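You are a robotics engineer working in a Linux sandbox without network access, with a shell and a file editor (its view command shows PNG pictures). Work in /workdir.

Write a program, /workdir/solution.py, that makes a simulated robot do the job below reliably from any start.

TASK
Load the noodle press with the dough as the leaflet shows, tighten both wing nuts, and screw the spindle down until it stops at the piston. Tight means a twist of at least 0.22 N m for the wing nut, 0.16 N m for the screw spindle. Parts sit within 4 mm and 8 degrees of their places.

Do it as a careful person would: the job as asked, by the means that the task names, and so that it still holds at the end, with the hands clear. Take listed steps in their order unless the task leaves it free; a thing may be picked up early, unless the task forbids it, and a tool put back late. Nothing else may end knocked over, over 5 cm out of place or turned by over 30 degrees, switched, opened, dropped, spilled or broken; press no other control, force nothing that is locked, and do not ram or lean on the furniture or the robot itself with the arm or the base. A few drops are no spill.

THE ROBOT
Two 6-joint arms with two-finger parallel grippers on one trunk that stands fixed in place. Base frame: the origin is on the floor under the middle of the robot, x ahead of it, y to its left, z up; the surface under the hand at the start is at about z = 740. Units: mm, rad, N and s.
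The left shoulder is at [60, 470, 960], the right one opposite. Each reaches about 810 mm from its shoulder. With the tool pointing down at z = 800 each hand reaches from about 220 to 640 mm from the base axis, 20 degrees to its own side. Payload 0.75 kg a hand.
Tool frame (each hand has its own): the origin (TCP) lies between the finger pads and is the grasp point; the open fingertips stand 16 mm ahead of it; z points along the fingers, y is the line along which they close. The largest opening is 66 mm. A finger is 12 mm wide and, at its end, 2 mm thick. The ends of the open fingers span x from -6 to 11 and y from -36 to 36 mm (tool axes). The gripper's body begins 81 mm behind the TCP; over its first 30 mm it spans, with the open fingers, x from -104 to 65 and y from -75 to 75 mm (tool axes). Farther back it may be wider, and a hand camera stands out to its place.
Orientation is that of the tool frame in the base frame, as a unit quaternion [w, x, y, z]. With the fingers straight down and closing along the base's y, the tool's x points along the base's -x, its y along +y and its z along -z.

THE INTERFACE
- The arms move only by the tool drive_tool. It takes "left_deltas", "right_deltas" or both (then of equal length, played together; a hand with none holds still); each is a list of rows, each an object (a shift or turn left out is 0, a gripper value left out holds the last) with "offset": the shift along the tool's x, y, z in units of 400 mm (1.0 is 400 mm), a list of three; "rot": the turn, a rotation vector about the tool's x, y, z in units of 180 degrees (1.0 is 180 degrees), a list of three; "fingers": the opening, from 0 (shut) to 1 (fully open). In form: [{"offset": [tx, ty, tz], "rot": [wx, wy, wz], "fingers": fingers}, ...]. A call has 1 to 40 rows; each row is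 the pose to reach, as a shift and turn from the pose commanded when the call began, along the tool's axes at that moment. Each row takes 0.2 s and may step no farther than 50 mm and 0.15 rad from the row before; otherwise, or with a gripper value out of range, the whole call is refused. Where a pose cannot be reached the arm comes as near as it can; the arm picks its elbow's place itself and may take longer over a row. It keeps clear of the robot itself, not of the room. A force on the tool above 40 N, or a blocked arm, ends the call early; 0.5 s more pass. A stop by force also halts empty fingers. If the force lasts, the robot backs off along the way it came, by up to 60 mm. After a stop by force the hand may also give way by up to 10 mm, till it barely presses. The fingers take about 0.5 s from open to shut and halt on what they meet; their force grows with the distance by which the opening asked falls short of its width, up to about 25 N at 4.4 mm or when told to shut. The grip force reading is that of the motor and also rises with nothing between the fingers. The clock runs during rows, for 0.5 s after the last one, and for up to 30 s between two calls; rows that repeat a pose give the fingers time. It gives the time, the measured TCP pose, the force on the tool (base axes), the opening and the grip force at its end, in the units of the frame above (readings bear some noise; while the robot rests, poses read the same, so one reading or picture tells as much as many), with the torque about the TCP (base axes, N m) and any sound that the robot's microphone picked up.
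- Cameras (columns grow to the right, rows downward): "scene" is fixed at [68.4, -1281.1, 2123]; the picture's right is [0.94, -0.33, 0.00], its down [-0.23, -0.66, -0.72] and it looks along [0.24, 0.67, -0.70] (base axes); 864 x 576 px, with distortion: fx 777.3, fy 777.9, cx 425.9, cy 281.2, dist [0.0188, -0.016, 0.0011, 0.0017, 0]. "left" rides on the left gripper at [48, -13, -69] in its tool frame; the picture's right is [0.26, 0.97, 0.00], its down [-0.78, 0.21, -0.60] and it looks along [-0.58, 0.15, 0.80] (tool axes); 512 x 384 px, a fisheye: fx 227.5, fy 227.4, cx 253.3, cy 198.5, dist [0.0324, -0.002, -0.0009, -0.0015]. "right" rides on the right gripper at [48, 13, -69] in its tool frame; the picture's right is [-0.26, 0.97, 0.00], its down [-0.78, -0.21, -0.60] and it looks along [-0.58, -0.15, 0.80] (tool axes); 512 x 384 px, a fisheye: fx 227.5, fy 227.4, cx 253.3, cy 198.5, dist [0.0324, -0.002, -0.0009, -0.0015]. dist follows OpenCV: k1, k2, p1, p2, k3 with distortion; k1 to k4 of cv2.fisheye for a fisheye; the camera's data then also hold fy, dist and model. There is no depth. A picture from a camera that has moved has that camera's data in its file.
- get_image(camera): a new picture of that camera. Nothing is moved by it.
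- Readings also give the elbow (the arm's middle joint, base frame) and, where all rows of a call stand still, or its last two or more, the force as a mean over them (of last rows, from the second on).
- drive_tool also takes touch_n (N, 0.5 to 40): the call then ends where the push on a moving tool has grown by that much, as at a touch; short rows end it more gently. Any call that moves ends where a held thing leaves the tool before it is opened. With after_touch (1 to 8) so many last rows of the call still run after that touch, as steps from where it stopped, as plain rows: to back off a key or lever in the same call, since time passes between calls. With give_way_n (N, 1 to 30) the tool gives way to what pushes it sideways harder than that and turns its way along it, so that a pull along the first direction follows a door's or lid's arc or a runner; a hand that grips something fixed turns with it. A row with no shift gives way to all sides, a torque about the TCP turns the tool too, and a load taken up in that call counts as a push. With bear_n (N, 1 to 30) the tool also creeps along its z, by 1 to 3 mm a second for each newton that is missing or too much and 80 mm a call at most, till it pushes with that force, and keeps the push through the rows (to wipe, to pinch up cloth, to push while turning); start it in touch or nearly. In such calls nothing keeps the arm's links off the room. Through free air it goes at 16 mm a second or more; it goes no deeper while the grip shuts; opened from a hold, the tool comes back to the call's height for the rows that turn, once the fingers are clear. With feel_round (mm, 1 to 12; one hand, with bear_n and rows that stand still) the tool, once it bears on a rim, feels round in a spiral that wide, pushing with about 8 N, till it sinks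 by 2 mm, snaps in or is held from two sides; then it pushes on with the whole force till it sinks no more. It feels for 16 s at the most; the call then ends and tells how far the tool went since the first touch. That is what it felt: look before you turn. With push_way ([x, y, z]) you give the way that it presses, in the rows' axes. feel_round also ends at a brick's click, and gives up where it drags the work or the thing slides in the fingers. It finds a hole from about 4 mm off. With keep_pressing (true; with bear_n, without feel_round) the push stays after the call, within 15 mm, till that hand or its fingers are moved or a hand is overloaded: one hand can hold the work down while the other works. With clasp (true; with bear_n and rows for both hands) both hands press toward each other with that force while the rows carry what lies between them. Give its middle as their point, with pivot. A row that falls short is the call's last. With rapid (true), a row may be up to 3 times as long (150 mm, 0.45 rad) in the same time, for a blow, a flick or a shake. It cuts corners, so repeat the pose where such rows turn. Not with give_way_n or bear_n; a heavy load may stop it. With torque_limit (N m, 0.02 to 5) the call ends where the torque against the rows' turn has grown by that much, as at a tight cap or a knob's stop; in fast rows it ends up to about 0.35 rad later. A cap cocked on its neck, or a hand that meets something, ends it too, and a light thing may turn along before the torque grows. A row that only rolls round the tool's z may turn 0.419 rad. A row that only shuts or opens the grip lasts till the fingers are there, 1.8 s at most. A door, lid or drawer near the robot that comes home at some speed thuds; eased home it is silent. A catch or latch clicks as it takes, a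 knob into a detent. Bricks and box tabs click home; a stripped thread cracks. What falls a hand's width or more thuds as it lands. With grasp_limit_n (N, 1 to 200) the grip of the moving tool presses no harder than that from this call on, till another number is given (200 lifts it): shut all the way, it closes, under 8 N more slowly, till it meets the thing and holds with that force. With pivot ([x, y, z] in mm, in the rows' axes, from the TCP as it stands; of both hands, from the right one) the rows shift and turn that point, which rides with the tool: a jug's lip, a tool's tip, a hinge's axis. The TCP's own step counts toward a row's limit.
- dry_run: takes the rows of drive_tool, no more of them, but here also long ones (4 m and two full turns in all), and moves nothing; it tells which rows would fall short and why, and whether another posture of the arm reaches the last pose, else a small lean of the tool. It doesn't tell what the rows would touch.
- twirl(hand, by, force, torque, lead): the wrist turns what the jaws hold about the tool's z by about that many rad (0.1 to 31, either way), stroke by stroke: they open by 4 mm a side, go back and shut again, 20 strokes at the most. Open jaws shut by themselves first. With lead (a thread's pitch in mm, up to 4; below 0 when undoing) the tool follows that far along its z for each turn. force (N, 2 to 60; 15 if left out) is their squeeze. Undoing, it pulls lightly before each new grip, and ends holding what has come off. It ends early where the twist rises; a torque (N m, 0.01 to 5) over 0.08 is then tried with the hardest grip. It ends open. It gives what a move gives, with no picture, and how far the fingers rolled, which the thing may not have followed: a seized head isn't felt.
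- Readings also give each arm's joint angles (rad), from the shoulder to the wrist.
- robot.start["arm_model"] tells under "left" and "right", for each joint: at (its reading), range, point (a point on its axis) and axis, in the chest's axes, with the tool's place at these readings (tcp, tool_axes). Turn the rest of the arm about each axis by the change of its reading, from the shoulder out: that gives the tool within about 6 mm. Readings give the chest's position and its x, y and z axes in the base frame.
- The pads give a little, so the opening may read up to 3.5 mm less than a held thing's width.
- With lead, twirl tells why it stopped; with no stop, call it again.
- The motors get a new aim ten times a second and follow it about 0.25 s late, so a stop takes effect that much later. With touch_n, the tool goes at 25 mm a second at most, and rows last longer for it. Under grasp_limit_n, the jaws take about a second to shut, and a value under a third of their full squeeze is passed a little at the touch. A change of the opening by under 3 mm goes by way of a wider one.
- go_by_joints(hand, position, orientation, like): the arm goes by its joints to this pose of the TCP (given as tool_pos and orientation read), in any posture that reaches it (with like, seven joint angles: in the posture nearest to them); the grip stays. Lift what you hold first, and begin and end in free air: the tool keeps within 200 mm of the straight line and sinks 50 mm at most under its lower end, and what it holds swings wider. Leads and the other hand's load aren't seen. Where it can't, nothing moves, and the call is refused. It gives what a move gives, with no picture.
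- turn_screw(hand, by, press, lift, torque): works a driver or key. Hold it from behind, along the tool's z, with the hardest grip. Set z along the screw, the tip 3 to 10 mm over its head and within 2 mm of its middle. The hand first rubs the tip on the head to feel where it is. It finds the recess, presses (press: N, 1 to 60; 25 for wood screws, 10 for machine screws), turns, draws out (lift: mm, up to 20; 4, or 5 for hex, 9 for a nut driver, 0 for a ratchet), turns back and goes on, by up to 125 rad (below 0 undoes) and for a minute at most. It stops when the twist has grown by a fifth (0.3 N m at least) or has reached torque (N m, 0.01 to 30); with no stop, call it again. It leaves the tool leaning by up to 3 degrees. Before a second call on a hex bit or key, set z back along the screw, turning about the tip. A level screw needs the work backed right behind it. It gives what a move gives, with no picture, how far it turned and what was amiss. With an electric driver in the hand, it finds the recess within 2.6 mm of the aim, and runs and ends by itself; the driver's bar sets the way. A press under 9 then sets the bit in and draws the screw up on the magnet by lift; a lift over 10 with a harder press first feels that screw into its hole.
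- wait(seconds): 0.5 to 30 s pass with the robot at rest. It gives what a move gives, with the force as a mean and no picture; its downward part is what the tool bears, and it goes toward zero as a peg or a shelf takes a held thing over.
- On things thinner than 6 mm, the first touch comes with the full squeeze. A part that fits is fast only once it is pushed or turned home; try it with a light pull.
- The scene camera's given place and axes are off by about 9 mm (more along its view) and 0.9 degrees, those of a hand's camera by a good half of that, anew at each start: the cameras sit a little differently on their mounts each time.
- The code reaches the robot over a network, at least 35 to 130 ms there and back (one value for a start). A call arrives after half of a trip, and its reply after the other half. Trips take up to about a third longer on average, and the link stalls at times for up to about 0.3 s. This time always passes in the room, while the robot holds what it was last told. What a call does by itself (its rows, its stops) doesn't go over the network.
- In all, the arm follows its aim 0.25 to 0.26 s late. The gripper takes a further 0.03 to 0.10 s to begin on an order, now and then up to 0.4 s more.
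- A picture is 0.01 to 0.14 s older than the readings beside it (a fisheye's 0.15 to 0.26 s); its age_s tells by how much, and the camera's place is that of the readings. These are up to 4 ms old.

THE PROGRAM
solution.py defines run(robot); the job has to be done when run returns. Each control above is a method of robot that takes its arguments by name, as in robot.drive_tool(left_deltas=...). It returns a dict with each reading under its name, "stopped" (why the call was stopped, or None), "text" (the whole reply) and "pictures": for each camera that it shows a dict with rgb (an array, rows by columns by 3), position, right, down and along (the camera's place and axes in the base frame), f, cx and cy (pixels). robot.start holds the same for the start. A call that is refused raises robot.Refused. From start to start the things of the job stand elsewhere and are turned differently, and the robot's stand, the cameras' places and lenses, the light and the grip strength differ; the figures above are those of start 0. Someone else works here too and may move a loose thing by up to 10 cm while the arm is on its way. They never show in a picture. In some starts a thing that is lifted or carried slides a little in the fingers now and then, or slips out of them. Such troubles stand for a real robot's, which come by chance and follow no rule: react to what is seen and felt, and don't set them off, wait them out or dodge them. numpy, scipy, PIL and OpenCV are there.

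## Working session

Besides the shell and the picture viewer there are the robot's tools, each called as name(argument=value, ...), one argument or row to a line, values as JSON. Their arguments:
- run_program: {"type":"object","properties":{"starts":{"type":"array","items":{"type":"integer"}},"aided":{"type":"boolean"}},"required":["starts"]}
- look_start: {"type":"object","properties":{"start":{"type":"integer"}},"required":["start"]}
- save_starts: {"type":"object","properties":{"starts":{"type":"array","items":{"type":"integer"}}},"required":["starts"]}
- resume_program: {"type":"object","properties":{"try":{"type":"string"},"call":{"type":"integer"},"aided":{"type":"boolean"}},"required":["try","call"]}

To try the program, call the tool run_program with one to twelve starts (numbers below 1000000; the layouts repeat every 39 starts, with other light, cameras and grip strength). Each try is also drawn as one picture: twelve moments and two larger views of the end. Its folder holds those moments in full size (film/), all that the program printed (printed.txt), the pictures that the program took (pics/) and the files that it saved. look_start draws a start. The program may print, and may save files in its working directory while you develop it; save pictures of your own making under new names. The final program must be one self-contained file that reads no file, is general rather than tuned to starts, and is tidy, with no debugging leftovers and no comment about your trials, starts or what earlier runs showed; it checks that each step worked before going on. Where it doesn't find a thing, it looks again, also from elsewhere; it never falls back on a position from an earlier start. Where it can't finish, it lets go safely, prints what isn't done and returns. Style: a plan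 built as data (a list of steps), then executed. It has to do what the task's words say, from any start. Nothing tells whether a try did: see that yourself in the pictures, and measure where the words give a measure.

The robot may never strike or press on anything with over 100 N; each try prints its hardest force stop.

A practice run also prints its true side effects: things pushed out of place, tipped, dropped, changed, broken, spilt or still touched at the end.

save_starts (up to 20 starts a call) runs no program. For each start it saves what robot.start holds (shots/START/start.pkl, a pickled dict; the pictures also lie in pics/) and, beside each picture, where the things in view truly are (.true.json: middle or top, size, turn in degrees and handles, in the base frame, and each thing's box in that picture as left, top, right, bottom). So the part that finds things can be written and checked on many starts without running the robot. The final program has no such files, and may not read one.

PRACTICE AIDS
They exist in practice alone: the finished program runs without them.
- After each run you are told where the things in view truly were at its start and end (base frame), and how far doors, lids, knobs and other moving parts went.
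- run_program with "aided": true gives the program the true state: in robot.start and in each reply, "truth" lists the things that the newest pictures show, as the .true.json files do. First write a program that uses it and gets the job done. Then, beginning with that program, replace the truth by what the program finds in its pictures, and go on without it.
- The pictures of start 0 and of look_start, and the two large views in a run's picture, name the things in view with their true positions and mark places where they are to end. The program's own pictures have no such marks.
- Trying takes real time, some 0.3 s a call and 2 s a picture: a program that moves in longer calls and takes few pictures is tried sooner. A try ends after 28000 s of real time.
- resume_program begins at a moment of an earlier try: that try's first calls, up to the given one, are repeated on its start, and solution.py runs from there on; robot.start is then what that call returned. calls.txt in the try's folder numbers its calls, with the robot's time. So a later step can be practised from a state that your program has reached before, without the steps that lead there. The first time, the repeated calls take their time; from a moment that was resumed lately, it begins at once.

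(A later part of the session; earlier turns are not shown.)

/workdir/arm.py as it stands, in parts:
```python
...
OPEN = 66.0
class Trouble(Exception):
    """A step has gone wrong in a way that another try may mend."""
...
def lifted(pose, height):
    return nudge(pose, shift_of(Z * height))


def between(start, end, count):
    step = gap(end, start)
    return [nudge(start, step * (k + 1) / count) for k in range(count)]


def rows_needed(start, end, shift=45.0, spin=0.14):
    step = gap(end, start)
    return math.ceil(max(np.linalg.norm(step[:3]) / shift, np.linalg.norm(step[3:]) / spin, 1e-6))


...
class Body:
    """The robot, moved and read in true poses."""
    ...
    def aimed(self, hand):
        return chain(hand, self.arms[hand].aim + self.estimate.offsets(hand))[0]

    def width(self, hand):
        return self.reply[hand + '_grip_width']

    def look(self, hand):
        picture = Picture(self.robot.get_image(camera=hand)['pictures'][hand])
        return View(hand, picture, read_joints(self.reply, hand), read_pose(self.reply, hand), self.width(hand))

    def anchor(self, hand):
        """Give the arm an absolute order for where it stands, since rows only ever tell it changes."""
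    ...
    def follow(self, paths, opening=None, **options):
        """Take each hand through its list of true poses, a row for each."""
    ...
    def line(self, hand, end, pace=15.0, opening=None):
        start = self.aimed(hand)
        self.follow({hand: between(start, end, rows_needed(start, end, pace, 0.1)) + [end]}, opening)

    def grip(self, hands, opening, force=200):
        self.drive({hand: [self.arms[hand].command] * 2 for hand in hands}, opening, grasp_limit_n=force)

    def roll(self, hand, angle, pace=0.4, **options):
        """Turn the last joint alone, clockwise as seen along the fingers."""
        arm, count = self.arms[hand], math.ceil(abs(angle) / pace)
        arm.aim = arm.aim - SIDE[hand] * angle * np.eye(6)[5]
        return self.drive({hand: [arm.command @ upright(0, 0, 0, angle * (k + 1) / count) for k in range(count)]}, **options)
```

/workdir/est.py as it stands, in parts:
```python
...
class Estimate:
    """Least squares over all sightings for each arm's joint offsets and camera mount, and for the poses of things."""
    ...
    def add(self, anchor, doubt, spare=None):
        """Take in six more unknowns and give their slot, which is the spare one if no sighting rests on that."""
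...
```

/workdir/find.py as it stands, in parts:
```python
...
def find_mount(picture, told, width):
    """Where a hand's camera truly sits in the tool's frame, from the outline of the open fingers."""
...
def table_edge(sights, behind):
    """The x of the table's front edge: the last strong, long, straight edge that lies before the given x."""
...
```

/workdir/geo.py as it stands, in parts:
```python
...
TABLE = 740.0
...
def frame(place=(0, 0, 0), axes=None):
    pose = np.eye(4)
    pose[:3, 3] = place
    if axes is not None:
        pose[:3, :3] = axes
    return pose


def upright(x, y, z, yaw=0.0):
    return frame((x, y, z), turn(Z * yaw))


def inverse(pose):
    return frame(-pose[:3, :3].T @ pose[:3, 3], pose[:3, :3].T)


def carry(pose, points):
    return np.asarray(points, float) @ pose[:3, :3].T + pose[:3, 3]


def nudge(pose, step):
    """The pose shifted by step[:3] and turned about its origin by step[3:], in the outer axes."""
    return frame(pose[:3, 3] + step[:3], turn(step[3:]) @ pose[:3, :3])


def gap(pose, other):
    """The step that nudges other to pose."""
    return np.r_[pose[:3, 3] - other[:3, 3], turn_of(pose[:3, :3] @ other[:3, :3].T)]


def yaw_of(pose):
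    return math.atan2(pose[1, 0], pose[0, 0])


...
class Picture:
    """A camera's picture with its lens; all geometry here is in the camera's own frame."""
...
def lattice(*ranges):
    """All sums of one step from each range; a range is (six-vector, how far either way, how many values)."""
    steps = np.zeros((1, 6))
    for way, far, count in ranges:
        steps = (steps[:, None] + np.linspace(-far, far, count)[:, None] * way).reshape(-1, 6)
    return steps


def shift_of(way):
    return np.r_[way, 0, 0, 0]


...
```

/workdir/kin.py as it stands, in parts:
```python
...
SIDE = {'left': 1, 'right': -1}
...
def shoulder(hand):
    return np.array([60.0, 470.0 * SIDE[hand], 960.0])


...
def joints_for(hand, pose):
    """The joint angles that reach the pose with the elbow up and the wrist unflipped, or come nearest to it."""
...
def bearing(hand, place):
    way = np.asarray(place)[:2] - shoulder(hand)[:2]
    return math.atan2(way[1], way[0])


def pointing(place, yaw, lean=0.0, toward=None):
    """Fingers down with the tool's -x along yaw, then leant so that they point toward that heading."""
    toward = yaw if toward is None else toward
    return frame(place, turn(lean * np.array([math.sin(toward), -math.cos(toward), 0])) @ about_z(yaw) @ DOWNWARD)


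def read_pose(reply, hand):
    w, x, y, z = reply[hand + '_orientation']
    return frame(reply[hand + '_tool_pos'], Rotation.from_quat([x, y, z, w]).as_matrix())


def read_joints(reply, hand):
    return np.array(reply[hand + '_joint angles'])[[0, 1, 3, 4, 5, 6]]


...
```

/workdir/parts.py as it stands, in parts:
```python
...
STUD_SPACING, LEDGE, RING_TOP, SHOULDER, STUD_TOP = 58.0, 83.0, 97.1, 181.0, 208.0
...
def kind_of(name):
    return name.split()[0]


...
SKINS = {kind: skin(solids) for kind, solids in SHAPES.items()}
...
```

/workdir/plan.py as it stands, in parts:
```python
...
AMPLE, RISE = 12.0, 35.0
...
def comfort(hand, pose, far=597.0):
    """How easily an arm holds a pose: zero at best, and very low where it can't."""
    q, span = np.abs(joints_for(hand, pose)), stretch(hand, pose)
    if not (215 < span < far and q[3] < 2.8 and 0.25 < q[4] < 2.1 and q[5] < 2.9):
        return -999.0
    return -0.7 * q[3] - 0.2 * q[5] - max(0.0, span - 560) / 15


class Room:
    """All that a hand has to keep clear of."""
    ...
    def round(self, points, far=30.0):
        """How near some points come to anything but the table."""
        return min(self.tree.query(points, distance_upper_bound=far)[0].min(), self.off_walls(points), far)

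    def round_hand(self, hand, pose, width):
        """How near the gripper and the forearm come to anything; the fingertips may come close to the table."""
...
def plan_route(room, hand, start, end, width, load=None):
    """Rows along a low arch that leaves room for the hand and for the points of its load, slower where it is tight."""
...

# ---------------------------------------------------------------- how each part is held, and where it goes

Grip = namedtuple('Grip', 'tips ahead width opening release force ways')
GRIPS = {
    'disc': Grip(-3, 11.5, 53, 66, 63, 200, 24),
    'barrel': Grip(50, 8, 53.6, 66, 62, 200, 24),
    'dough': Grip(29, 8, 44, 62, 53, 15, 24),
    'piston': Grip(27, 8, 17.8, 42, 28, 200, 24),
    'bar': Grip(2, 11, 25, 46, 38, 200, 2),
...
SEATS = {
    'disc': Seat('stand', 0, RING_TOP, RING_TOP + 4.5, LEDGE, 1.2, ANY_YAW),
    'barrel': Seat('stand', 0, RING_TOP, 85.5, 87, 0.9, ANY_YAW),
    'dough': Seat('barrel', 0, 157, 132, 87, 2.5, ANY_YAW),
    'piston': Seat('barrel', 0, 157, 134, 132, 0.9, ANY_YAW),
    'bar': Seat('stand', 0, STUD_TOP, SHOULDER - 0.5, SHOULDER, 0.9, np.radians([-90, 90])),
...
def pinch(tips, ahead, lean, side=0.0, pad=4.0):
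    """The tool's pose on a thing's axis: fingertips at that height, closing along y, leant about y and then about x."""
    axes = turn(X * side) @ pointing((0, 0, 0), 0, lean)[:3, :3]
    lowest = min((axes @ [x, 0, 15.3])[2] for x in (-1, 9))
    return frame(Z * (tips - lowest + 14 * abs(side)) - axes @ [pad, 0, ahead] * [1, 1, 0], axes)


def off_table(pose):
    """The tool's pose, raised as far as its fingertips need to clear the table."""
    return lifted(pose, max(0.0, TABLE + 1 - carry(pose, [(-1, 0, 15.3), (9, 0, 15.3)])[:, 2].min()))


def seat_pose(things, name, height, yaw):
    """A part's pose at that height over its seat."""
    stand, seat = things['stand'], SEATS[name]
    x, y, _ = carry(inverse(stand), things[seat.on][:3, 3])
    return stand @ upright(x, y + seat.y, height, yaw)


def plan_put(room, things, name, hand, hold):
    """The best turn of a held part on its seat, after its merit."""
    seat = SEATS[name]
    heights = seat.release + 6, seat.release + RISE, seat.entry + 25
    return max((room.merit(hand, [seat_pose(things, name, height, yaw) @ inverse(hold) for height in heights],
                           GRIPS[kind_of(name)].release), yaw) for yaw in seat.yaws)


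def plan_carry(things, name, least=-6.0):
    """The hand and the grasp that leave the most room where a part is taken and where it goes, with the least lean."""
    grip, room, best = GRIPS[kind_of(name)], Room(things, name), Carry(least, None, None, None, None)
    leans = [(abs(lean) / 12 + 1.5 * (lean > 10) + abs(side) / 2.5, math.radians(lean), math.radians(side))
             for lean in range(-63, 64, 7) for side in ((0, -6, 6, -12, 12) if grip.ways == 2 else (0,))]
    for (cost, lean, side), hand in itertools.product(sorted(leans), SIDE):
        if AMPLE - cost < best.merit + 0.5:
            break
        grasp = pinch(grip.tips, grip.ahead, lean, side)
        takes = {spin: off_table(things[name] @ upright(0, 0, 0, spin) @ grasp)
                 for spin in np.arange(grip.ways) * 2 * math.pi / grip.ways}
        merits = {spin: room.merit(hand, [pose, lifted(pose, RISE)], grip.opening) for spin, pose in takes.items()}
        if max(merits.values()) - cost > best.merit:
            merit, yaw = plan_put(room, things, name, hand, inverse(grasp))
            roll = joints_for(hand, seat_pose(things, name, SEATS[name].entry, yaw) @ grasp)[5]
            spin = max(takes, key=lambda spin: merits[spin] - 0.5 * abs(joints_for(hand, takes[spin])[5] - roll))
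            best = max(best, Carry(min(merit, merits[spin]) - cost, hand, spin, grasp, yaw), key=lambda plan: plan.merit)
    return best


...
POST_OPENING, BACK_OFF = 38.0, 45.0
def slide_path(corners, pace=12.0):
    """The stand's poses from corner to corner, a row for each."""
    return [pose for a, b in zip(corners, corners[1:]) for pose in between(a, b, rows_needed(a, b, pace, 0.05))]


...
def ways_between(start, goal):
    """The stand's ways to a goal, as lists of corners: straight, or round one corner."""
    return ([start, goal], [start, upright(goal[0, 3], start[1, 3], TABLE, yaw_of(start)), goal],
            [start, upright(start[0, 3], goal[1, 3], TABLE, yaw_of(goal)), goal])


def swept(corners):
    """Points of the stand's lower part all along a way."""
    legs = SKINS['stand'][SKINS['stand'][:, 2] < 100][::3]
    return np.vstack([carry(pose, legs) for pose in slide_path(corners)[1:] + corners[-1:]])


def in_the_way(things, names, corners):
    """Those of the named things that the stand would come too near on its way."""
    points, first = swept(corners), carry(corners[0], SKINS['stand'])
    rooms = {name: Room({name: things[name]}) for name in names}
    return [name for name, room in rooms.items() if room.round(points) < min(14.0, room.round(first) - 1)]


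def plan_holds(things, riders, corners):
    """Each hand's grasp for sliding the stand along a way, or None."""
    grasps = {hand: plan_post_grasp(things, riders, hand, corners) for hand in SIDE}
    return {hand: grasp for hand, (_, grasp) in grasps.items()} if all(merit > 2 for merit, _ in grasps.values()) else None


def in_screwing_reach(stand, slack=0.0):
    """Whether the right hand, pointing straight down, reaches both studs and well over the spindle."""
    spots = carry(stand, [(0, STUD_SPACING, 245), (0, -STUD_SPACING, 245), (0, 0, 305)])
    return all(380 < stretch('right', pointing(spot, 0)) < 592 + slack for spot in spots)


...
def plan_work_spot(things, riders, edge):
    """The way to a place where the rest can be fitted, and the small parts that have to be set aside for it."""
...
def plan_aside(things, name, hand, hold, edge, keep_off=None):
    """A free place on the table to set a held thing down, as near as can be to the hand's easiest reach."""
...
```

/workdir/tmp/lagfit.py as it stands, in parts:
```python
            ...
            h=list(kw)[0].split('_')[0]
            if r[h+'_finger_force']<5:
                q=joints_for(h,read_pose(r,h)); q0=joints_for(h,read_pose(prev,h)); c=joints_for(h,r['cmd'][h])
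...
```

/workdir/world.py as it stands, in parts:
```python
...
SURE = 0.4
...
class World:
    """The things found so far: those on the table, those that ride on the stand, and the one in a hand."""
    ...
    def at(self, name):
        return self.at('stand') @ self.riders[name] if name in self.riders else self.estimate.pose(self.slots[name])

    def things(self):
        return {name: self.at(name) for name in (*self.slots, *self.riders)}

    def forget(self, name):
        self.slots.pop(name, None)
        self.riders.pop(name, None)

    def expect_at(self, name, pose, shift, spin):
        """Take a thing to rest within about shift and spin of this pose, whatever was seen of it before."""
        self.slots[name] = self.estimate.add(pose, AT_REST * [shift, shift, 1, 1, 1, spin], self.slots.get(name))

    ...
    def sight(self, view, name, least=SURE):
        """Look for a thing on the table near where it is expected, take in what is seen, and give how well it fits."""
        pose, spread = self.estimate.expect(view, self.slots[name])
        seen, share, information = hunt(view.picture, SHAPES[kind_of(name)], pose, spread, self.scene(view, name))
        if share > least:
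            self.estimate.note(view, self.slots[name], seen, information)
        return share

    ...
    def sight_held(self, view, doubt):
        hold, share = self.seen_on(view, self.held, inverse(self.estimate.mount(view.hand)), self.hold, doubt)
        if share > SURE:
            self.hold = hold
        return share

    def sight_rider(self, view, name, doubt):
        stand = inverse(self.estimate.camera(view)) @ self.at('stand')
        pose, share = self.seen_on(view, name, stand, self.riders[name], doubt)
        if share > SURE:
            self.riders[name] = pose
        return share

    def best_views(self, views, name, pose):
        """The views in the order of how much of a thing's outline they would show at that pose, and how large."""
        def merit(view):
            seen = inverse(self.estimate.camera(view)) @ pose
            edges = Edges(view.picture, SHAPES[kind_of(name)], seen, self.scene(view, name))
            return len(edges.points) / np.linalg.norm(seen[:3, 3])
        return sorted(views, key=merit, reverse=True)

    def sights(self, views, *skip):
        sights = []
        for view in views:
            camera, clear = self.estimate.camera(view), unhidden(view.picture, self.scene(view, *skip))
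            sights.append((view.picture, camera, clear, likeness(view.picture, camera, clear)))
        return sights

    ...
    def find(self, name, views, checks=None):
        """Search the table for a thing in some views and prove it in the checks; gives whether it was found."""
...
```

```bash
cd /workdir && python3 - <<'EOF'
s=open('plan.py').read()
s=s.replace('''def plan_carry(things, name, least=-6.0):
    """The hand and the grasp that leave the most room where a part is taken and where it goes, with the least lean."""''','''def plan_carry(things, name, least=-6.0, hands=tuple(SIDE), to_seat=True):
    """The hand and the grasp that leave the most room where a part is taken and where it goes, with the least lean."""''')
s=s.replace("itertools.product(sorted(leans), SIDE)","itertools.product(sorted(leans), hands)")
s=s.replace("merit, yaw = plan_put(room, things, name, hand, inverse(grasp))\n","merit, yaw = plan_put(room, things, name, hand, inverse(grasp)) if to_seat else (AMPLE, 0.0)\n")
s=s.replace('''

# ---------------------------------------------------------------- how each part is held''','''

def viewpoints(room, hand, place, distance=160.0):
    """Poses from which a hand's camera sees a place, each from another side."""
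    toward, poses = bearing(hand, place), []
    for swing, aside in ((0, 0), (1.3, -0.7), (-1.3, 0.7)):
        for lean, back in itertools.product(np.arange(0.2, 1.0, 0.1), (distance, distance + 60, distance + 120)):
            pose = pointing(place, toward + swing, lean, toward + aside) @ frame(-Z * back)
            if comfort(hand, pose) > -99 and room.round_hand(hand, pose, OPEN) > 22:
                poses.append(pose)
                break
    return poses


# ---------------------------------------------------------------- how each part is held''')
open('plan.py','w').write(s)

s=open('world.py').read()
s=s.replace("for name in (*self.slots, *self.riders)}","for name in (*self.slots, *(self.riders if 'stand' in self.slots else ()))}")
open('world.py','w').write(s)

s=open('arm.py').read()
s=s.replace('''    def grip(self, hands,''','''    def alight(self, hand, end, hop=10.0):
        """Come down to a pose from a little above, which takes up the joints' play alike each time; gives the miss."""
        start, top = self.aimed(hand), lifted(end, hop)
        down = between(top, end, max(4, math.ceil(hop / 4)))
        self.follow({hand: between(start, top, rows_needed(start, top, 12.0, 0.1)) + [top] + down + [end]})
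        return gap(self.tool(hand), end)

    def learn(self, hand, share=0.5):
        """Allow for a share of what the arm, at rest in free air, falls short of its aim."""
        arm = self.arms[hand]
        arm.trim += share * np.clip(arm.aim - joints_for(hand, read_pose(self.reply, hand)), -0.015, 0.015)

    def settle(self, hand, end, across, upward, hop=10.0):
        """Alight until the miss is within these bounds, or nearly enough after some tries."""
        for count in range(6):
            miss, slack = self.alight(hand, end, hop if count == 0 else 10.0), 1 + 0.15 * count
            if math.hypot(*miss[:2]) < across * slack and abs(miss[2]) < upward * slack:
                break
            self.learn(hand)
        return miss

    def grip(self, hands,''')
open('arm.py','w').write(s)
EOF
cat > job.py <<'EOF'
from geo import *
from kin import *
from est import *
from parts import *
from arm import *
from find import *
from world import *
from plan import *


# ---------------------------------------------------------------- the job

# Places of the left hand for a look over the table (x, y, z, yaw, lean); the right hand mirrors them.
SURVEY = ((330, 330, 1050, 0, 0), (540, 330, 1045, 0, 0.25), (470, 130, 1045, 1.05, 0.2),
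          (430, 170, 1045, -0.17, 0.2), (340, 120, 1050, -0.26, 0), (430, 90, 1050, -1.48, 0.1))
TO_FIND = ('barrel', 'dough', 'disc', 'spindle', 'block', 'bar', 'piston', 'saucer', 'leaflet', 'nut 1', 'nut 2')
HOLD_DOUBT = np.array([1.2, 0.6, 1.2, 0.015, 0.035, 0.015])
OFFSETS = lattice((shift_of(X), 4, 33), (shift_of(Y), 4, 33))[:, :3]

Thread = namedtuple('Thread', 'pitch tips opening lift end twist')
THREADS = {'nut': Thread(1.25, 5.5, 52, 0, 195, 0.37), 'spindle': Thread(1.75, 72, 44, 26, 177, 0.28)}
STROKE_END, WRIST_END = 1.1, 2.9


def other(hand):
    return 'left' if hand == 'right' else 'right'


def rest_pose(hand):
    return pointing((330, 380 * SIDE[hand], 1050), 0)


def tilt_of(pose):
    return math.acos(min(pose[2, 2], 1.0))


class Job:
    def __init__(self, robot):
        mounts = {}
        for hand in SIDE:
            picture = Picture(robot.start['pictures'][hand])
            told = inverse(picture.told) @ read_pose(robot.start, hand)
            mounts[hand] = find_mount(picture, told, robot.start[hand + '_grip_width'])
        self.estimate = Estimate(mounts)
        self.body, self.world = Body(robot, self.estimate), World(self.estimate)
        self.resting, self.last_seen, self.home, self.way_out = set(), {}, None, None

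    # ------------------------------------------------------------ moving

    def room(self):
        return Room(self.world.things())

    def route(self, hand, end):
        world, body = self.world, self.body
        load = carry(world.hold, SKINS[kind_of(world.held)]) if world.hand == hand else None
        body.arms[hand].trim[:] = 0
        self.resting.discard(hand)
        body.follow({hand: plan_route(self.room(), hand, body.aimed(hand), end, body.width(hand), load) + [end]})

    def rest(self, hand):
        if hand not in self.resting:
            self.route(hand, rest_pose(hand))
            self.resting.add(hand)

    def travel(self, hand, end):
        self.rest(other(hand))
        self.route(hand, end)

    def open(self, hand, opening=OPEN):
        if abs(self.body.width(hand) - opening) > 2:
            self.body.grip([hand], opening)

    def rise(self, hand, height=RISE):
        self.body.line(hand, lifted(self.body.aimed(hand), height), 9.0)

    # ------------------------------------------------------------ looking

    def views_from(self, hand, poses):
        views = []
        for pose in poses:
            self.travel(hand, pose)
            self.open(hand)
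            views.append(self.body.look(hand))
        return views

    def overview(self, shift=(0, 0, 0)):
        return [view for hand, side in SIDE.items() for view in self.views_from(hand, [
            pointing(np.array([x, side * y, z]) + shift, side * yaw, lean, bearing(hand, (x, side * y)))
            for x, y, z, yaw, lean in SURVEY])]

    def find_stand(self, views):
        world, count = self.world, len(SURVEY)
        if not any(world.find('stand', [views[k]], views) for k in (count - 1, -1, 3, count + 3)):
            raise Trouble('the stand is not to be seen')
        for view in world.best_views(views, 'stand', world.at('stand'))[:9]:
            world.sight(view, 'stand')

    def survey(self):
        """Look over the table, learn the arms' errors from the stand, and find all the things."""
        world = self.world
        for hand in SIDE:
            if self.home is None:
                self.body.anchor(hand)
            self.rest(hand)
        views = self.overview((0, 0, 0) if self.home is None else (-30, 0, 20))
        self.home = -1
        self.find_stand(views)
        self.home = world.slots['stand']
        world.edge = table_edge(world.sights(views, 'stand'), world.at('stand')[0, 3] - 70)
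        for name in TO_FIND:
            world.find(name, views)
        for name in SEATS:
            self.locate(name)

    def lose(self, name):
        self.last_seen[name] = self.world.at(name)[:3, 3]
        self.world.forget(name)
        raise Trouble('the %s is not where it was' % name)

    def locate(self, name):
        """Look for a thing that is missing: first round where it was last seen, then all over the table."""
        world = self.world
        if name in world.things():
            return
        if name in self.last_seen:
            place = np.r_[self.last_seen.pop(name)[:2], TABLE]
            hand = min(SIDE, key=lambda hand: np.linalg.norm(place - shoulder(hand)))
            if world.find(name, self.views_from(hand, viewpoints(self.room(), hand, place, 220.0))):
                return
        views = self.overview((-20, 0, 30))
        if name == 'stand':
            self.find_stand(views)
        elif not world.find(name, views):
            raise Trouble('the %s is not to be seen' % name)

    def confirm(self, view, name, shift):
        """Take in where a thing on the table is now; it is lost if it isn't near its last place."""
        world, pose = self.world, self.world.at(name)
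        is_round = name in GRIPS and GRIPS[name].ways > 2
        for doubt in (shift, 3 * shift):
            world.expect_at(name, pose, doubt, 1e-3 if is_round else doubt / (100 if name == 'stand' else 40))
            if world.sight(view, name) > SURE:
                return
        self.lose(name)

    def check_hold(self, view):
        if not any(self.world.sight_held(view, HOLD_DOUBT * more) > SURE for more in (1, 3)):
            raise Trouble('the %s is not to be made out in the fingers' % self.world.held)

    def line_up(self, hand):
        view = self.body.look(hand)
        if self.world.hand == hand:
            self.check_hold(view)
        self.confirm(view, 'stand', 1.5)
        return view

    # ------------------------------------------------------------ taking and placing

    def take(self, name, **options):
        """Take a part up from where it lies."""
        world, body, grip = self.world, self.body, GRIPS[kind_of(name)]
        self.locate(name)
        plan = plan_carry(world.things(), name, **options)
        if plan.hand is None:
            raise Trouble('there is no room to take hold of the ' + name)
        hand, pose = plan.hand, world.at(name) @ upright(0, 0, 0, plan.spin)
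        world.riders.pop(name, None)
        world.expect_at(name, pose, 1, 1e-3)

        def target():
            return off_table(world.at(name) @ plan.grasp)

        self.travel(hand, lifted(target(), RISE))
        self.open(hand, grip.opening)
        self.confirm(body.look(hand), name, 3.5)
        body.settle(hand, target(), 2.5, 2.0, RISE - 5)
        self.confirm(body.look(hand), name, 1.5)
        miss = gap(body.tool(hand), target())
        if math.hypot(*miss[:2]) > 2.2 or abs(miss[2]) > 1.8:
            body.settle(hand, target(), 1.8, 1.5)
        hold = inverse(body.tool(hand)) @ world.at(name)
        body.grip([hand], 0, grip.force)
        if not grip.width - 5 < body.width(hand) < grip.width + 3:
            body.grip([hand], grip.opening)
            self.lose(name)
        hold[1, 3] -= carry(hold, Z * (grip.tips + 5))[1]
        world.forget(name)
        world.hand, world.held, world.hold = hand, name, hold
        self.rise(hand)
        self.check_hold(body.look(hand))

    def let_go(self):
        """Open the fingers and draw them off; gives the hand and where the part was let go."""
        world, hand = self.world, self.world.hand
        pose = self.body.tool(hand) @ world.hold
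        self.body.grip([hand], GRIPS[kind_of(world.held)].release)
        world.hand = world.held = None
        return hand, pose

    def set_down(self, keep_off=None):
        """Put the held part on a free place of the table."""
        world, hand, name = self.world, self.world.hand, self.world.held
        place = plan_aside(world.things(), name, hand, world.hold, world.edge, keep_off)
        if place is None:
            raise Trouble('there is no free place for the ' + name)
        self.travel(hand, lifted(place, RISE) @ inverse(world.hold))
        self.check_hold(self.body.look(hand))
        self.body.alight(hand, lifted(place, -1) @ inverse(world.hold), RISE - 5)
        self.let_go()
        world.expect_at(name, place, 2, 0.05)
        self.rise(hand)
        self.confirm(self.body.look(hand), name, 2.5)

    def insert(self, name):
        """Bring the held part over its seat and lower it in; where it stands on the rim, lift it and try beside."""
        world, body, hand, seat = self.world, self.body, self.world.hand, SEATS[name]
        merit, yaw = plan_put(self.room(), world.things(), name, hand, world.hold)
        if merit < -2:
            raise Trouble('the %s is held so that it cannot be fitted' % name)

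        def part(height, aside=0 * Z):
            return nudge(seat_pose(world.things(), name, height, yaw), shift_of(aside))

        def tool(height, aside=0 * Z):
            return part(height, aside) @ inverse(world.hold)

        self.travel(hand, tool(seat.entry + 25))
        self.line_up(hand)
        above, bias, spread = max(seat.entry, seat.release) + 6, np.zeros(3), np.linalg.norm(OFFSETS, axis=1)
        chance = np.exp(-(spread / 0.8) ** 2 / 2) + 0.04 * np.exp(-(spread / 2.5) ** 2 / 2)
        for count in range(18):
            if count % 3 == 0:
                body.alight(hand, tool(above))
                body.learn(hand, 0.5 if count == 0 else 0.2)
                self.line_up(hand)
            if seat.release > seat.entry:
                body.settle(hand, tool(seat.release), 0.7, 1.3)
                return
            aim = OFFSETS[cv2.GaussianBlur(chance.reshape(33, 33), (0, 0), 2.5).argmax()]
            body.alight(hand, tool(seat.entry - 6.5, aim + bias), 15.0)
            reached = gap(body.tool(hand) @ world.hold, part(seat.entry))[:3]
            if reached[2] < -2.5:
                self.check_hold(body.look(hand))
                pose = body.tool(hand) @ world.hold
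                if gap(pose, part(seat.entry))[2] < -2.5 and tilt_of(pose) < 0.1:
                    body.line(hand, tool(seat.release, aim + bias), 5.0)
                    return
            chance *= 1 - 0.85 * (np.linalg.norm(OFFSETS - reached * [1, 1, 0], axis=1) < seat.play)
            bias += 0.4 * (aim - reached) * [1, 1, 0]
            body.line(hand, lifted(body.aimed(hand), 15.0))
        raise Trouble('the %s does not go in' % name)

    def sits(self, name, view, height):
        """Whether a view shows a part on its seat at about that height."""
        world, seat = self.world, SEATS[name]
        spin = 1e-3 if GRIPS[kind_of(name)].ways > 2 else 0.02 if name == 'bar' else 0.08
        if not any(world.sight_rider(view, name, np.array([0.7, 0.7, 1.2, 0.02, 0.02, spin]) * more) > SURE for more in (1, 3)):
            return False
        pose = world.riders[name]
        want = inverse(world.at('stand')) @ seat_pose(world.things(), name, height, yaw_of(pose))
        miss = gap(pose, want)
        if math.hypot(*miss[:2]) > seat.play + 2 or abs(miss[2]) > 3.5 or tilt_of(pose) > (0.25 if seat.rest > 185 else 0.1):
            return False
        if seat.rest < 185:
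            world.riders[name] = nudge(want, shift_of(np.clip(miss[:3], -seat.play, seat.play) * [1, 1, 0]))
        return True

    def check_seat(self, name, hand, height):
        """See that a part sits on its seat: from where the hand is, else from other sides."""
        world, expected = self.world, self.world.riders[name]
        for pose in [None] + viewpoints(self.room(), hand, world.at(name)[:3, 3], 110.0):
            if pose is not None:
                self.travel(hand, pose)
                self.open(hand)
            world.riders[name] = expected
            if self.sits(name, self.line_up(hand), height):
                return
        if world.riders[name] is expected:
            self.lose(name)
        raise Trouble('the %s does not sit right' % name)

    def load(self, name):
        """Bring a part to its seat on the press."""
        world, seat = self.world, SEATS[name]
        self.locate('stand')
        if world.held != name:
            self.take(name)
        self.insert(name)
        hand, pose = self.let_go()
        back = inverse(world.at('stand'))
        world.riders[name] = back @ seat_pose(world.things(), name, seat.rest, yaw_of(back @ pose))
        self.rise(hand)
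        self.check_seat(name, hand, seat.rest)

    # ------------------------------------------------------------ sliding the press

    def slide(self, corners):
        """Take the stand by both posts and slide it along a way, bearing most of its weight."""
        world, body = self.world, self.body
        grasps = plan_holds(world.things(), world.riders, corners)
        if grasps is None:
            raise Trouble('there is no room to take hold of the stand')
        for hand in SIDE:
            self.rest(hand)
            self.open(hand, POST_OPENING)
        for hand in SIDE:
            self.route(hand, world.at('stand') @ grasps[hand] @ frame(-Z * BACK_OFF))
            self.line_up(hand)
            body.line(hand, world.at('stand') @ grasps[hand], 9.0)
        corners = [world.at('stand'), *corners[1:]]
        body.grip(SIDE, 0)
        try:
            if not all(9 < body.width(hand) < 17 for hand in SIDE):
                raise Trouble('the fingers have missed a post')
            held = {hand: inverse(corners[0]) @ body.tool(hand) for hand in SIDE}

            def pull(poses):
                body.follow({hand: [pose @ grasps[hand] for pose in poses + poses[-1:]] for hand in SIDE})
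                left, right = ((body.tool(hand) @ inverse(held[hand])) for hand in SIDE)
                ends = carry(left, Y * STUD_SPACING + Z * 135), carry(right, -Y * STUD_SPACING + Z * 135)
                x, y, _ = ends[0] - ends[1]
                return upright(*np.mean(ends, axis=0)[:2], TABLE, math.atan2(-x, y))

            borne = [lifted(pose, 6) for pose in corners]
            miss = gap(pull(slide_path(corners[:1] + borne[:1], 3.0) + slide_path(borne)), corners[-1])
            end = nudge(corners[-1], -np.clip(miss, -6, 6) * [0.7, 0.7, 0, 0, 0, 0.7])
            world.expect_at('stand', pull([lifted(end, height) for height in (6, 6, 6, 4, 2, 0)]), 3, 0.04)
        finally:
            body.grip(SIDE, POST_OPENING)
            body.follow({hand: between(body.aimed(hand), body.aimed(hand) @ frame(-Z * BACK_OFF), 5) for hand in SIDE})
        for hand in SIDE:
            self.confirm(body.look(hand), 'stand', 3.0)

    def draw_near(self):
        """Slide the press to where the right hand can stand upright over the screws."""
        world = self.world
        self.locate('stand')
        if in_screwing_reach(world.at('stand'), 4.0):
            return
        corners, blockers = plan_work_spot(world.things(), world.riders, world.edge)
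        if corners is None:
            raise Trouble('there is no free place for the press within reach')
        for name in blockers:
            if world.held != name:
                self.take(name, hands=['right'], to_seat=False)
            self.set_down(swept(corners))
        self.slide(corners)
        if not in_screwing_reach(world.at('stand'), 4.0):
            raise Trouble('the press is not yet within reach')

    def push_home(self):
        """Slide the press back to where it stood."""
        world = self.world
        self.locate('stand')
        for _ in range(3):
            home, things = self.estimate.pose(self.home), world.things()
            miss = gap(things['stand'], home)
            if math.hypot(*miss[:2]) < 3 and abs(miss[5]) < 0.05:
                return
            others = [name for name in world.slots if name != 'stand']
            self.slide(min(ways_between(things['stand'], home), key=lambda corners: len(in_the_way(things, others, corners))))

    # ------------------------------------------------------------ screwing

    def wrist(self):
        return read_joints(self.body.reply, 'right')[5]

    def twist(self):
        return self.body.reply['right_wrist_torque'][2]

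    def tighten(self, thread, idle):
        """Turn on in small steps with the hardest grip; gives whether the twist has become enough."""
        body = self.body
        body.grip(['right'], 0)
        while self.wrist() < WRIST_END:
            short = idle + thread.twist - self.twist()
            if short < 0:
                body.roll('right', -0.02)
                return True
            body.roll('right', float(np.clip(short / 2, 0.03, 0.12)))
        return False

    def screw(self, name):
        """Turn a part down its thread in half turns until it is tight."""
        world, body, hand, thread, seat = self.world, self.body, 'right', THREADS[kind_of(name)], SEATS[name]
        self.locate('stand')
        if name not in world.riders:
            self.load(name)

        def grasp(on_axis=True):
            part = world.at(name)
            hub = carry(part, Z * thread.tips)
            if on_axis:
                hub[:2] = seat_pose(world.things(), name, 0, 0)[:2, 3]
            poses = [upright(*hub, yaw_of(part) + half) @ pinch(0, 0, 0, pad=0.5) for half in (0, math.pi)]
            return min(poses, key=lambda pose: abs(joints_for(hand, pose)[5] - STROKE_END + 0.75 * math.pi))

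        def measure():
            doubt = np.array([0.4, 0.4, 1.0, 0.03, 0.03, 0.08])
            view = self.line_up(hand)
            if not any(world.sight_rider(view, name, doubt * more) > SURE for more in (1, 3)):
                self.lose(name)

        self.travel(hand, lifted(grasp(), 32))
        self.open(hand, thread.opening)
        measure()
        body.settle(hand, grasp(False), 1.0, 1.2, 28.0)
        measure()
        idles, tight = [0.1], False
        for stroke in range(26):
            if stroke == 0:
                body.settle(hand, grasp(False), 0.8, 1.2)
            body.grip([hand], 0, 15)
            if not 13 < body.width(hand) < 22:
                body.grip([hand], thread.opening)
                raise Trouble('the fingers have missed the ' + name)
            if stroke == 0:
                body.line(hand, lifted(grasp(), -1))
            start, before = self.wrist(), world.at(name)
            if body.roll(hand, STROKE_END - start, torque_limit=0.12):
                tight = self.tighten(thread, np.median(idles))
            else:
                idles.append(self.twist())
            turned, back = self.wrist() - start, inverse(world.at('stand'))
            height, yaw = before[2, 3] - TABLE - thread.pitch * turned / (2 * math.pi), yaw_of(back @ before) - turned
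            world.riders[name] = back @ seat_pose(world.things(), name, height, yaw)
            body.grip([hand], thread.opening)
            if tight:
                break
            if thread.lift:
                self.rise(hand, thread.lift)
            body.roll(hand, joints_for(hand, grasp())[5] - joints_for(hand, body.aimed(hand))[5])
            if stroke % 4 == 1:
                measure()
            body.line(hand, grasp(), 7.0)
        self.rise(hand)
        if not tight:
            raise Trouble('the %s does not become tight' % name)
        self.check_seat(name, hand, thread.end)

    # ------------------------------------------------------------ ending and mending

    def clear(self):
        for hand in SIDE:
            self.rest(hand)

    def recover(self, trouble):
        """Take the hands off the work after a step has gone wrong, and note what has been let fall."""
        world, body = self.world, self.body
        if world.held and (isinstance(trouble, Slipped) or body.width(world.hand) < GRIPS[kind_of(world.held)].width - 7):
            self.last_seen[world.held] = (body.tool(world.hand) @ world.hold)[:3, 3]
            world.hand = world.held = None
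        for hand in SIDE.keys() - self.resting:
            if world.hand != hand and body.reply[hand + '_finger_force'] > 5:
                body.grip([hand], min(body.width(hand) + 12, OPEN))
            if body.aimed(hand)[2, 3] < 1010:
                self.rise(hand, 25.0)

    def attempt(self, action, *arguments):
        """Do a step, with several tries; gives the last trouble if it can't be done."""
        trouble = None
        for count in range(5):
            try:
                if trouble:
                    self.recover(trouble)
                    if self.world.held and count > 1:
                        self.set_down()
                action(self, *arguments)
                return None
            except (Trouble, self.body.robot.Refused) as new:
                trouble = new
        return trouble

    def give_up(self):
        if self.world.held:
            self.set_down()
        self.clear()


PLAN = [
    ('find the press and its parts', Job.survey),
    ('lay the disc in the ring', Job.load, 'disc'),
    ('stand the barrel on the disc', Job.load, 'barrel'),
    ('put the dough into the barrel', Job.load, 'dough'),
    ('set the piston on the dough', Job.load, 'piston'),
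    ('slide the press within reach for screwing', Job.draw_near),
    ('lay the bridge bar on the posts', Job.load, 'bar'),
    ('set the first wing nut on its stud', Job.load, 'nut 1'),
    ('tighten the first wing nut', Job.screw, 'nut 1'),
    ('set the second wing nut on its stud', Job.load, 'nut 2'),
    ('tighten the second wing nut', Job.screw, 'nut 2'),
    ('set the spindle into the bar', Job.load, 'spindle'),
    ('screw the spindle down to the piston', Job.screw, 'spindle'),
    ('slide the press back to its place', Job.push_home),
    ('take the hands clear', Job.clear),
]


def run(robot):
    job = Job(robot)
    for number, (words, *step) in enumerate(PLAN):
        trouble = job.attempt(*step)
        if trouble:
            job.attempt(Job.give_up)
            print('Could not %s: %s.' % (words, trouble))
            print('Not done: %s.' % '; '.join(words for words, *_ in PLAN[number:]))
            return
    print('The press is loaded, and the wing nuts and the spindle are tight.')
EOF
cat > debug.py <<'EOF'


# ---------------------------------------------------------------- practice only
import pickle, time, os, traceback, json
np.set_printoptions(precision=1, suppress=True, linewidth=220)
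DEG=np.array([1,1,1,57.3,57.3,57.3]); R=math.radians
NAMES={'noodle disc':'disc','press barrel':'barrel','rice dough roll':'dough','piston':'piston','bridge bar':'bar','wing nut':'nut','screw spindle':'spindle','parts block':'block','press stand':'stand'}
LOG=open('trace.txt','w')
def say(*a):
    print(f'#{SPY.n} t{SPY.t:.0f}',*a,file=LOG,flush=True)
class Spy:
    def __init__(s,robot): s.r=robot; s.start=robot.start; s.Refused=robot.Refused; s.log=[('start',{},robot.start)]; s.n=0; s.t=0; s.truth=robot.start.get('truth'); s.pics=0
    def __getattr__(s,name):
        def call(**kw):
            r=getattr(s.r,name)(**kw); s.n+=1; s.log.append((name,kw,{k:v for k,v in r.items() if k!='text'})); s.t=r.get('time',s.t)
            if name=='get_image': s.truth=r.get('truth'); s.pics+=1
            if r.get('stopped') and 'torque grew' not in r['stopped']: say('STOPPED',r['stopped'])
            for l in r['text'].split('\n'):
                if 'sound' in l or 'heard' in l or 'short' in l: say('TEXT',l[:200])
            return r
        return call
    def save(s): pickle.dump(s.log,open('log.pkl','wb'))
def true_of(name,near):
    c=[t for t in SPY.truth or [] if NAMES.get(t['name'])==kind_of(name)]
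    if not c: return ''
    t=min(c,key=lambda t:np.linalg.norm(np.array(t['centre'][:2])-near[:2])); st=[t for t in SPY.truth if t['name']=='press stand']
    o=f"TRUE {t['centre'][:2]} z{t['foot_top_z'][0]-740} yaw{t['yaw']} tilt{t['tilt']}"
    return o
def wrap_(cls,name,after):
    f=getattr(cls,name) if cls else globals()[name]
    def g(*a,**k):
        r=f(*a,**k); after(r,*a,**k); return r
    setattr(cls,name,g) if cls else globals().__setitem__(name,g)
_sight=World.sight
def sight_(s,v,name,least=SURE):
    a=s.at(name); r=_sight(s,v,name,least)
    if least<1: say(f'  sight {name} p{SPY.pics} {r:.2f}',s.at(name)[:2,3],f'{yaw_of(s.at(name))*57.3:.1f} d',gap(s.at(name),a)[:2],true_of(name,a[:3,3]) if name!='stand' else '')
    return r
World.sight=sight_
wrap_(World,'seen_on',lambda r,s,v,name,c,pose,d: say(f'  {"held" if name==s.held else "rider"} {name} p{SPY.pics} {r[1]:.2f} d',gap(r[0],pose)*DEG,'' if name==s.held else f'{r[0][:3,3]} tilt {tilt_of(r[0])*57.3:.1f} '+true_of(name,s.at(name)[:3,3])))
wrap_(World,'find',lambda r,s,name,*a: say(' find',name,r))
wrap_(Body,'alight',lambda r,s,h,e,hop=10: say(f'  alight hop{hop:.0f}',r*DEG,'F',s.reply[h+'_force']))
wrap_(Body,'grip',lambda r,s,hs,o,f=200: o==0 and say('  grip',[(s.width(h),s.reply[h+'_finger_force']) for h in hs],'F',[s.reply[h+'_force'] for h in hs]))
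wrap_(Body,'roll',lambda r,s,h,a,**k: a>0 and say(f'  roll {a:.2f} stop {r} T',s.reply[h+'_wrist_torque'],'F',s.reply[h+'_force'],'miss',gap(s.tool(h),s.aimed(h))[:3],'w',s.width(h)))
wrap_(None,'plan_work_spot',lambda r,*a: say(' spot',r[0] and [(c[:2,3],round(yaw_of(c)*57.3)) for c in r[0]],r[1]))
wrap_(Job,'recover',lambda r,s,t: (say('RECOVER',t),print(f'  #{SPY.n} trouble:',t)))
_pc=plan_carry
def plan_carry(things,name,least=-6.0,**k):
    p=_pc(things,name,least,**k)
    if least<0 and p.hand and np.allclose(things['stand'],JOB.world.at('stand')): z=p.grasp[:3,2]; say(f' plan {name} {p.hand} merit {p.merit:.1f} lean {math.degrees(math.atan2(z[0],-z[2])):.0f} side {z[1]*57.3:.0f} yaw {p.yaw*57.3:.0f}')
    return p
class Pk(pickle.Pickler):
    def persistent_id(s,o):
        if o is SPY: return 'SPY'
        return o.__name__ if isinstance(o,type) and globals().get(o.__name__) is o and o.__module__==Pk.__module__ else None
class Un(pickle.Unpickler):
    def persistent_load(s,n): return globals()[n]
def run(robot):
    global SPY,JOB
    SPY=Spy(robot); first=0; cfg=json.load(open('/workdir/cfg.json')); c0=time.process_time()
    if robot.start['time']>0:
        job,first,SPY.n,SPY.pics=Un(open(f"/workdir/runs/{cfg['resume']}.pkl",'rb')).load(); job.body.reply=robot.start; SPY.t=robot.start['time']
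    else: job=Job(SPY)
    JOB=job; marks=[]
    try:
        for k,(words,*step) in list(enumerate(PLAN))[first:cfg.get('last',99)+1]:
            say('STEP',k,words); Pk(open(f'ck{k}.pkl','wb')).dump((job,k,SPY.n,SPY.pics)); marks.append(f'{k}@{SPY.n}')
            trouble=job.attempt(*step)
            if trouble: print('FAILED',words,trouble); say('FAILED',trouble); job.attempt(Job.give_up); break
        else: Pk(open(f'ck{k+1}.pkl','wb')).dump((job,k+1,SPY.n,SPY.pics))
    except Exception: print(traceback.format_exc()[-900:])
    print(' '.join(marks),f'end@{SPY.n} t{SPY.t:.0f} cpu{time.process_time()-c0:.0f} pics{SPY.pics}'); SPY.save()
EOF
cat > mkd.sh <<'EOF'
#!/bin/bash
cd /workdir; ./mk.sh geo.py kin.py est.py parts.py arm.py find.py world.py plan.py job.py "$@" && python3 -c "import ast,sys;ast.parse(open('solution.py').read())"
EOF
chmod +x mkd.sh; echo '{"last":5}' > cfg.json; ./mkd.sh debug.py; wc -l solution.py
```

```text
1937 solution.py
```

run_program(
  starts=[0,8,21,35],
  aided=true,
)

```text
start 0: the program ran to its end; ended at 243 s after 120 calls; force stops 0; side effects: none; picture: runs/031_start0/film.png
truly, at the start (base frame, mm): noodle disc middle [627.0, 275.0, 782.0], turned 66.0 degrees; press barrel middle [388.0, 220.0, 775.0], turned 83.0 degrees; rice dough roll middle [346.0, 27.0, 762.0], turned 26.0 degrees; piston middle [423.0, -141.0, 762.0], turned -70.0 degrees; bridge bar middle [435.0, -387.0, 750.0], turned 45.0 degrees; wing nut middle [460.0, -259.0, 752.0], turned 53.0 degrees; wing nut middle [620.0, -210.0, 752.0], turned 143.0 degrees; screw spindle middle [603.0, 220.0, 786.0], turned -24.0 degrees; press stand middle [544.0, 20.0, 844.0], turned -90.0 degrees; steel saucer middle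 [420.0, 340.0, 745.0], turned 90.0 degrees; parts block middle [615.0, 247.0, 760.0], turned -114.0 degrees
truly, at the end (base frame, mm): noodle disc middle [399.0, -78.0, 825.0], turned 152.0 degrees; press barrel middle [641.0, -48.0, 775.0], turned -152.0 degrees; rice dough roll middle [394.0, -76.0, 849.0], turned 35.0 degrees; piston middle [398.0, -79.0, 894.0], turned -25.0 degrees; bridge bar middle [435.0, -387.0, 750.0], turned 45.0 degrees; wing nut middle [460.0, -259.0, 752.0], turned 53.0 degrees; wing nut middle [620.0, -210.0, 752.0], turned 143.0 degrees; screw spindle middle [603.0, 220.0, 786.0], turned -24.0 degrees; press stand middle [423.0, -75.0, 844.0], turned -80.0 degrees; parts block middle [615.0, 247.0, 760.0], turned -114.0 degrees; steel saucer middle [420.0, 340.0, 745.0], turned 90.0 degrees; leaflet middle [822.0, -295.0, 873.0], turned -81.0 degrees
0@0 1@29 2@49 3@68 4@85 5@104 end@120 t243 cpu38 pics43

start 8: the program ran to its end; ended at 252 s after 140 calls; force stops 0; side effects: none; picture: runs/031_start8/film.png
truly, at the start (base frame, mm): noodle disc middle [523.0, 286.0, 782.0], turned 63.0 degrees; press barrel middle [438.0, 491.0, 775.0], turned 98.0 degrees; rice dough roll middle [304.0, 146.0, 762.0], turned -131.0 degrees; piston middle [277.0, 12.0, 762.0], turned -149.0 degrees; bridge bar middle [370.0, -188.0, 750.0], turned -177.0 degrees; wing nut middle [475.0, -69.0, 752.0], turned 38.0 degrees; wing nut middle [527.0, -277.0, 752.0], turned 167.0 degrees; screw spindle middle [496.0, 233.0, 786.0], turned -27.0 degrees; press stand middle [444.0, 70.0, 844.0], turned -90.0 degrees; parts block middle [510.0, 260.0, 760.0], turned -117.0 degrees; leaflet middle [699.0, -178.0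, 873.0], turned -86.0 degrees; steel saucer middle [320.0, 390.0, 745.0], turned 90.0 degrees
truly, at the end (base frame, mm): press barrel middle [317.0, -50.0, 862.0], turned 0.0 degrees; piston middle [317.0, -50.0, 894.0], turned 123.0 degrees; bridge bar middle [370.0, -188.0, 750.0], turned -177.0 degrees; wing nut middle [475.0, -69.0, 752.0], turned 38.0 degrees; wing nut middle [527.0, -277.0, 752.0], turned 167.0 degrees; screw spindle middle [496.0, 233.0, 786.0], turned -27.0 degrees; press stand middle [343.0, -51.0, 844.0], turned -92.0 degrees; parts block middle [510.0, 260.0, 760.0], turned -117.0 degrees; leaflet middle [699.0, -178.0, 873.0], turned -86.0 degrees; steel saucer middle [320.0, 390.0, 745.0], turned 90.0 degrees
  #74 trouble: the dough is not to be made out in the fingers
  #81 trouble: the dough is not to be made out in the fingers
0@0 1@29 2@46 3@64 4@105 5@124 end@140 t252 cpu37 pics52

start 21: the program ran to its end; ended at 358 s after 181 calls; force stops 0; side effects: none; picture: runs/031_start21/film.png
truly, at the start (base frame, mm): noodle disc middle [548.0, 270.0, 782.0], turned 92.0 degrees; press barrel middle [289.0, 69.0, 775.0], turned 38.0 degrees; rice dough roll middle [350.0, 422.0, 762.0], turned -100.0 degrees; piston middle [305.0, -191.0, 762.0], turned -10.0 degrees; bridge bar middle [478.0, -220.0, 750.0], turned 121.0 degrees; wing nut middle [308.0, -272.0, 752.0], turned 23.0 degrees; wing nut middle [418.0, -345.0, 752.0], turned 45.0 degrees; screw spindle middle [549.0, 210.0, 786.0], turned 2.0 degrees; press stand middle [444.0, -30.0, 844.0], turned -90.0 degrees; steel saucer middle [320.0, 290.0, 745.0], turned 90.0 degrees; parts block middle [548.0, 240.0, 760.0], turned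 -88.0 degrees
truly, at the end (base frame, mm): press barrel middle [420.0, -31.0, 862.0], turned 27.0 degrees; rice dough roll middle [420.0, -33.0, 849.0], turned -145.0 degrees; piston middle [305.0, -191.0, 762.0], turned -10.0 degrees; bridge bar middle [478.0, -220.0, 750.0], turned 121.0 degrees; wing nut middle [308.0, -272.0, 752.0], turned 23.0 degrees; wing nut middle [418.0, -345.0, 752.0], turned 45.0 degrees; screw spindle middle [549.0, 210.0, 786.0], turned 2.0 degrees; steel saucer middle [320.0, 290.0, 745.0], turned 90.0 degrees; parts block middle [548.0, 240.0, 760.0], turned -88.0 degrees; press stand middle [444.0, -30.0, 844.0], turned -90.0 degrees
  #90 trouble: stopped in row 4 (left hand): the held thing left the tool; the commanded pose is now the measured one
  #94 trouble: the dough is not where it was
  #128 trouble: the dough is not to be seen
  #154 trouble: the dough is not to be seen
FAILED put the dough into the barrel the dough is not to be seen
0@0 1@29 2@48 3@70 end@181 t358 cpu42 pics71

start 35: the program ran to its end; ended at 242 s after 122 calls; force stops 0; side effects: none; picture: runs/031_start35/film.png
truly, at the start (base frame, mm): noodle disc middle [648.0, 314.0, 782.0], turned 119.0 degrees; press barrel middle [415.0, -7.0, 775.0], turned -67.0 degrees; rice dough roll middle [397.0, 212.0, 762.0], turned -165.0 degrees; piston middle [459.0, -99.0, 762.0], turned -13.0 degrees; bridge bar middle [446.0, -324.0, 750.0], turned -3.0 degrees; wing nut middle [490.0, -216.0, 752.0], turned -82.0 degrees; wing nut middle [564.0, -348.0, 752.0], turned 109.0 degrees; screw spindle middle [677.0, 261.0, 786.0], turned 29.0 degrees; press stand middle [594.0, 20.0, 844.0], turned -90.0 degrees
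truly, at the end (base frame, mm): noodle disc middle [429.0, -118.0, 825.0], turned 117.0 degrees; press barrel middle [408.0, 212.0, 767.0], turned -83.0 degrees; rice dough roll middle [430.0, -115.0, 849.0], turned -112.0 degrees; piston middle [429.0, -117.0, 894.0], turned 35.0 degrees; bridge bar middle [446.0, -324.0, 750.0], turned -3.0 degrees; wing nut middle [490.0, -216.0, 752.0], turned -82.0 degrees; wing nut middle [564.0, -348.0, 752.0], turned 109.0 degrees; screw spindle middle [677.0, 261.0, 786.0], turned 29.0 degrees; press stand middle [453.0, -120.0, 844.0], turned -92.0 degrees; steel saucer middle [470.0, 340.0, 745.0], turned 90.0 degrees; parts block middle [663.0, 288.0, 760.0], turned -61.0 degrees; leaflet middle [864.0, -173.0, 873.0], turned -99.0 degrees
0@0 1@29 2@47 3@65 4@82 5@106 end@122 t242 cpu35 pics43
```

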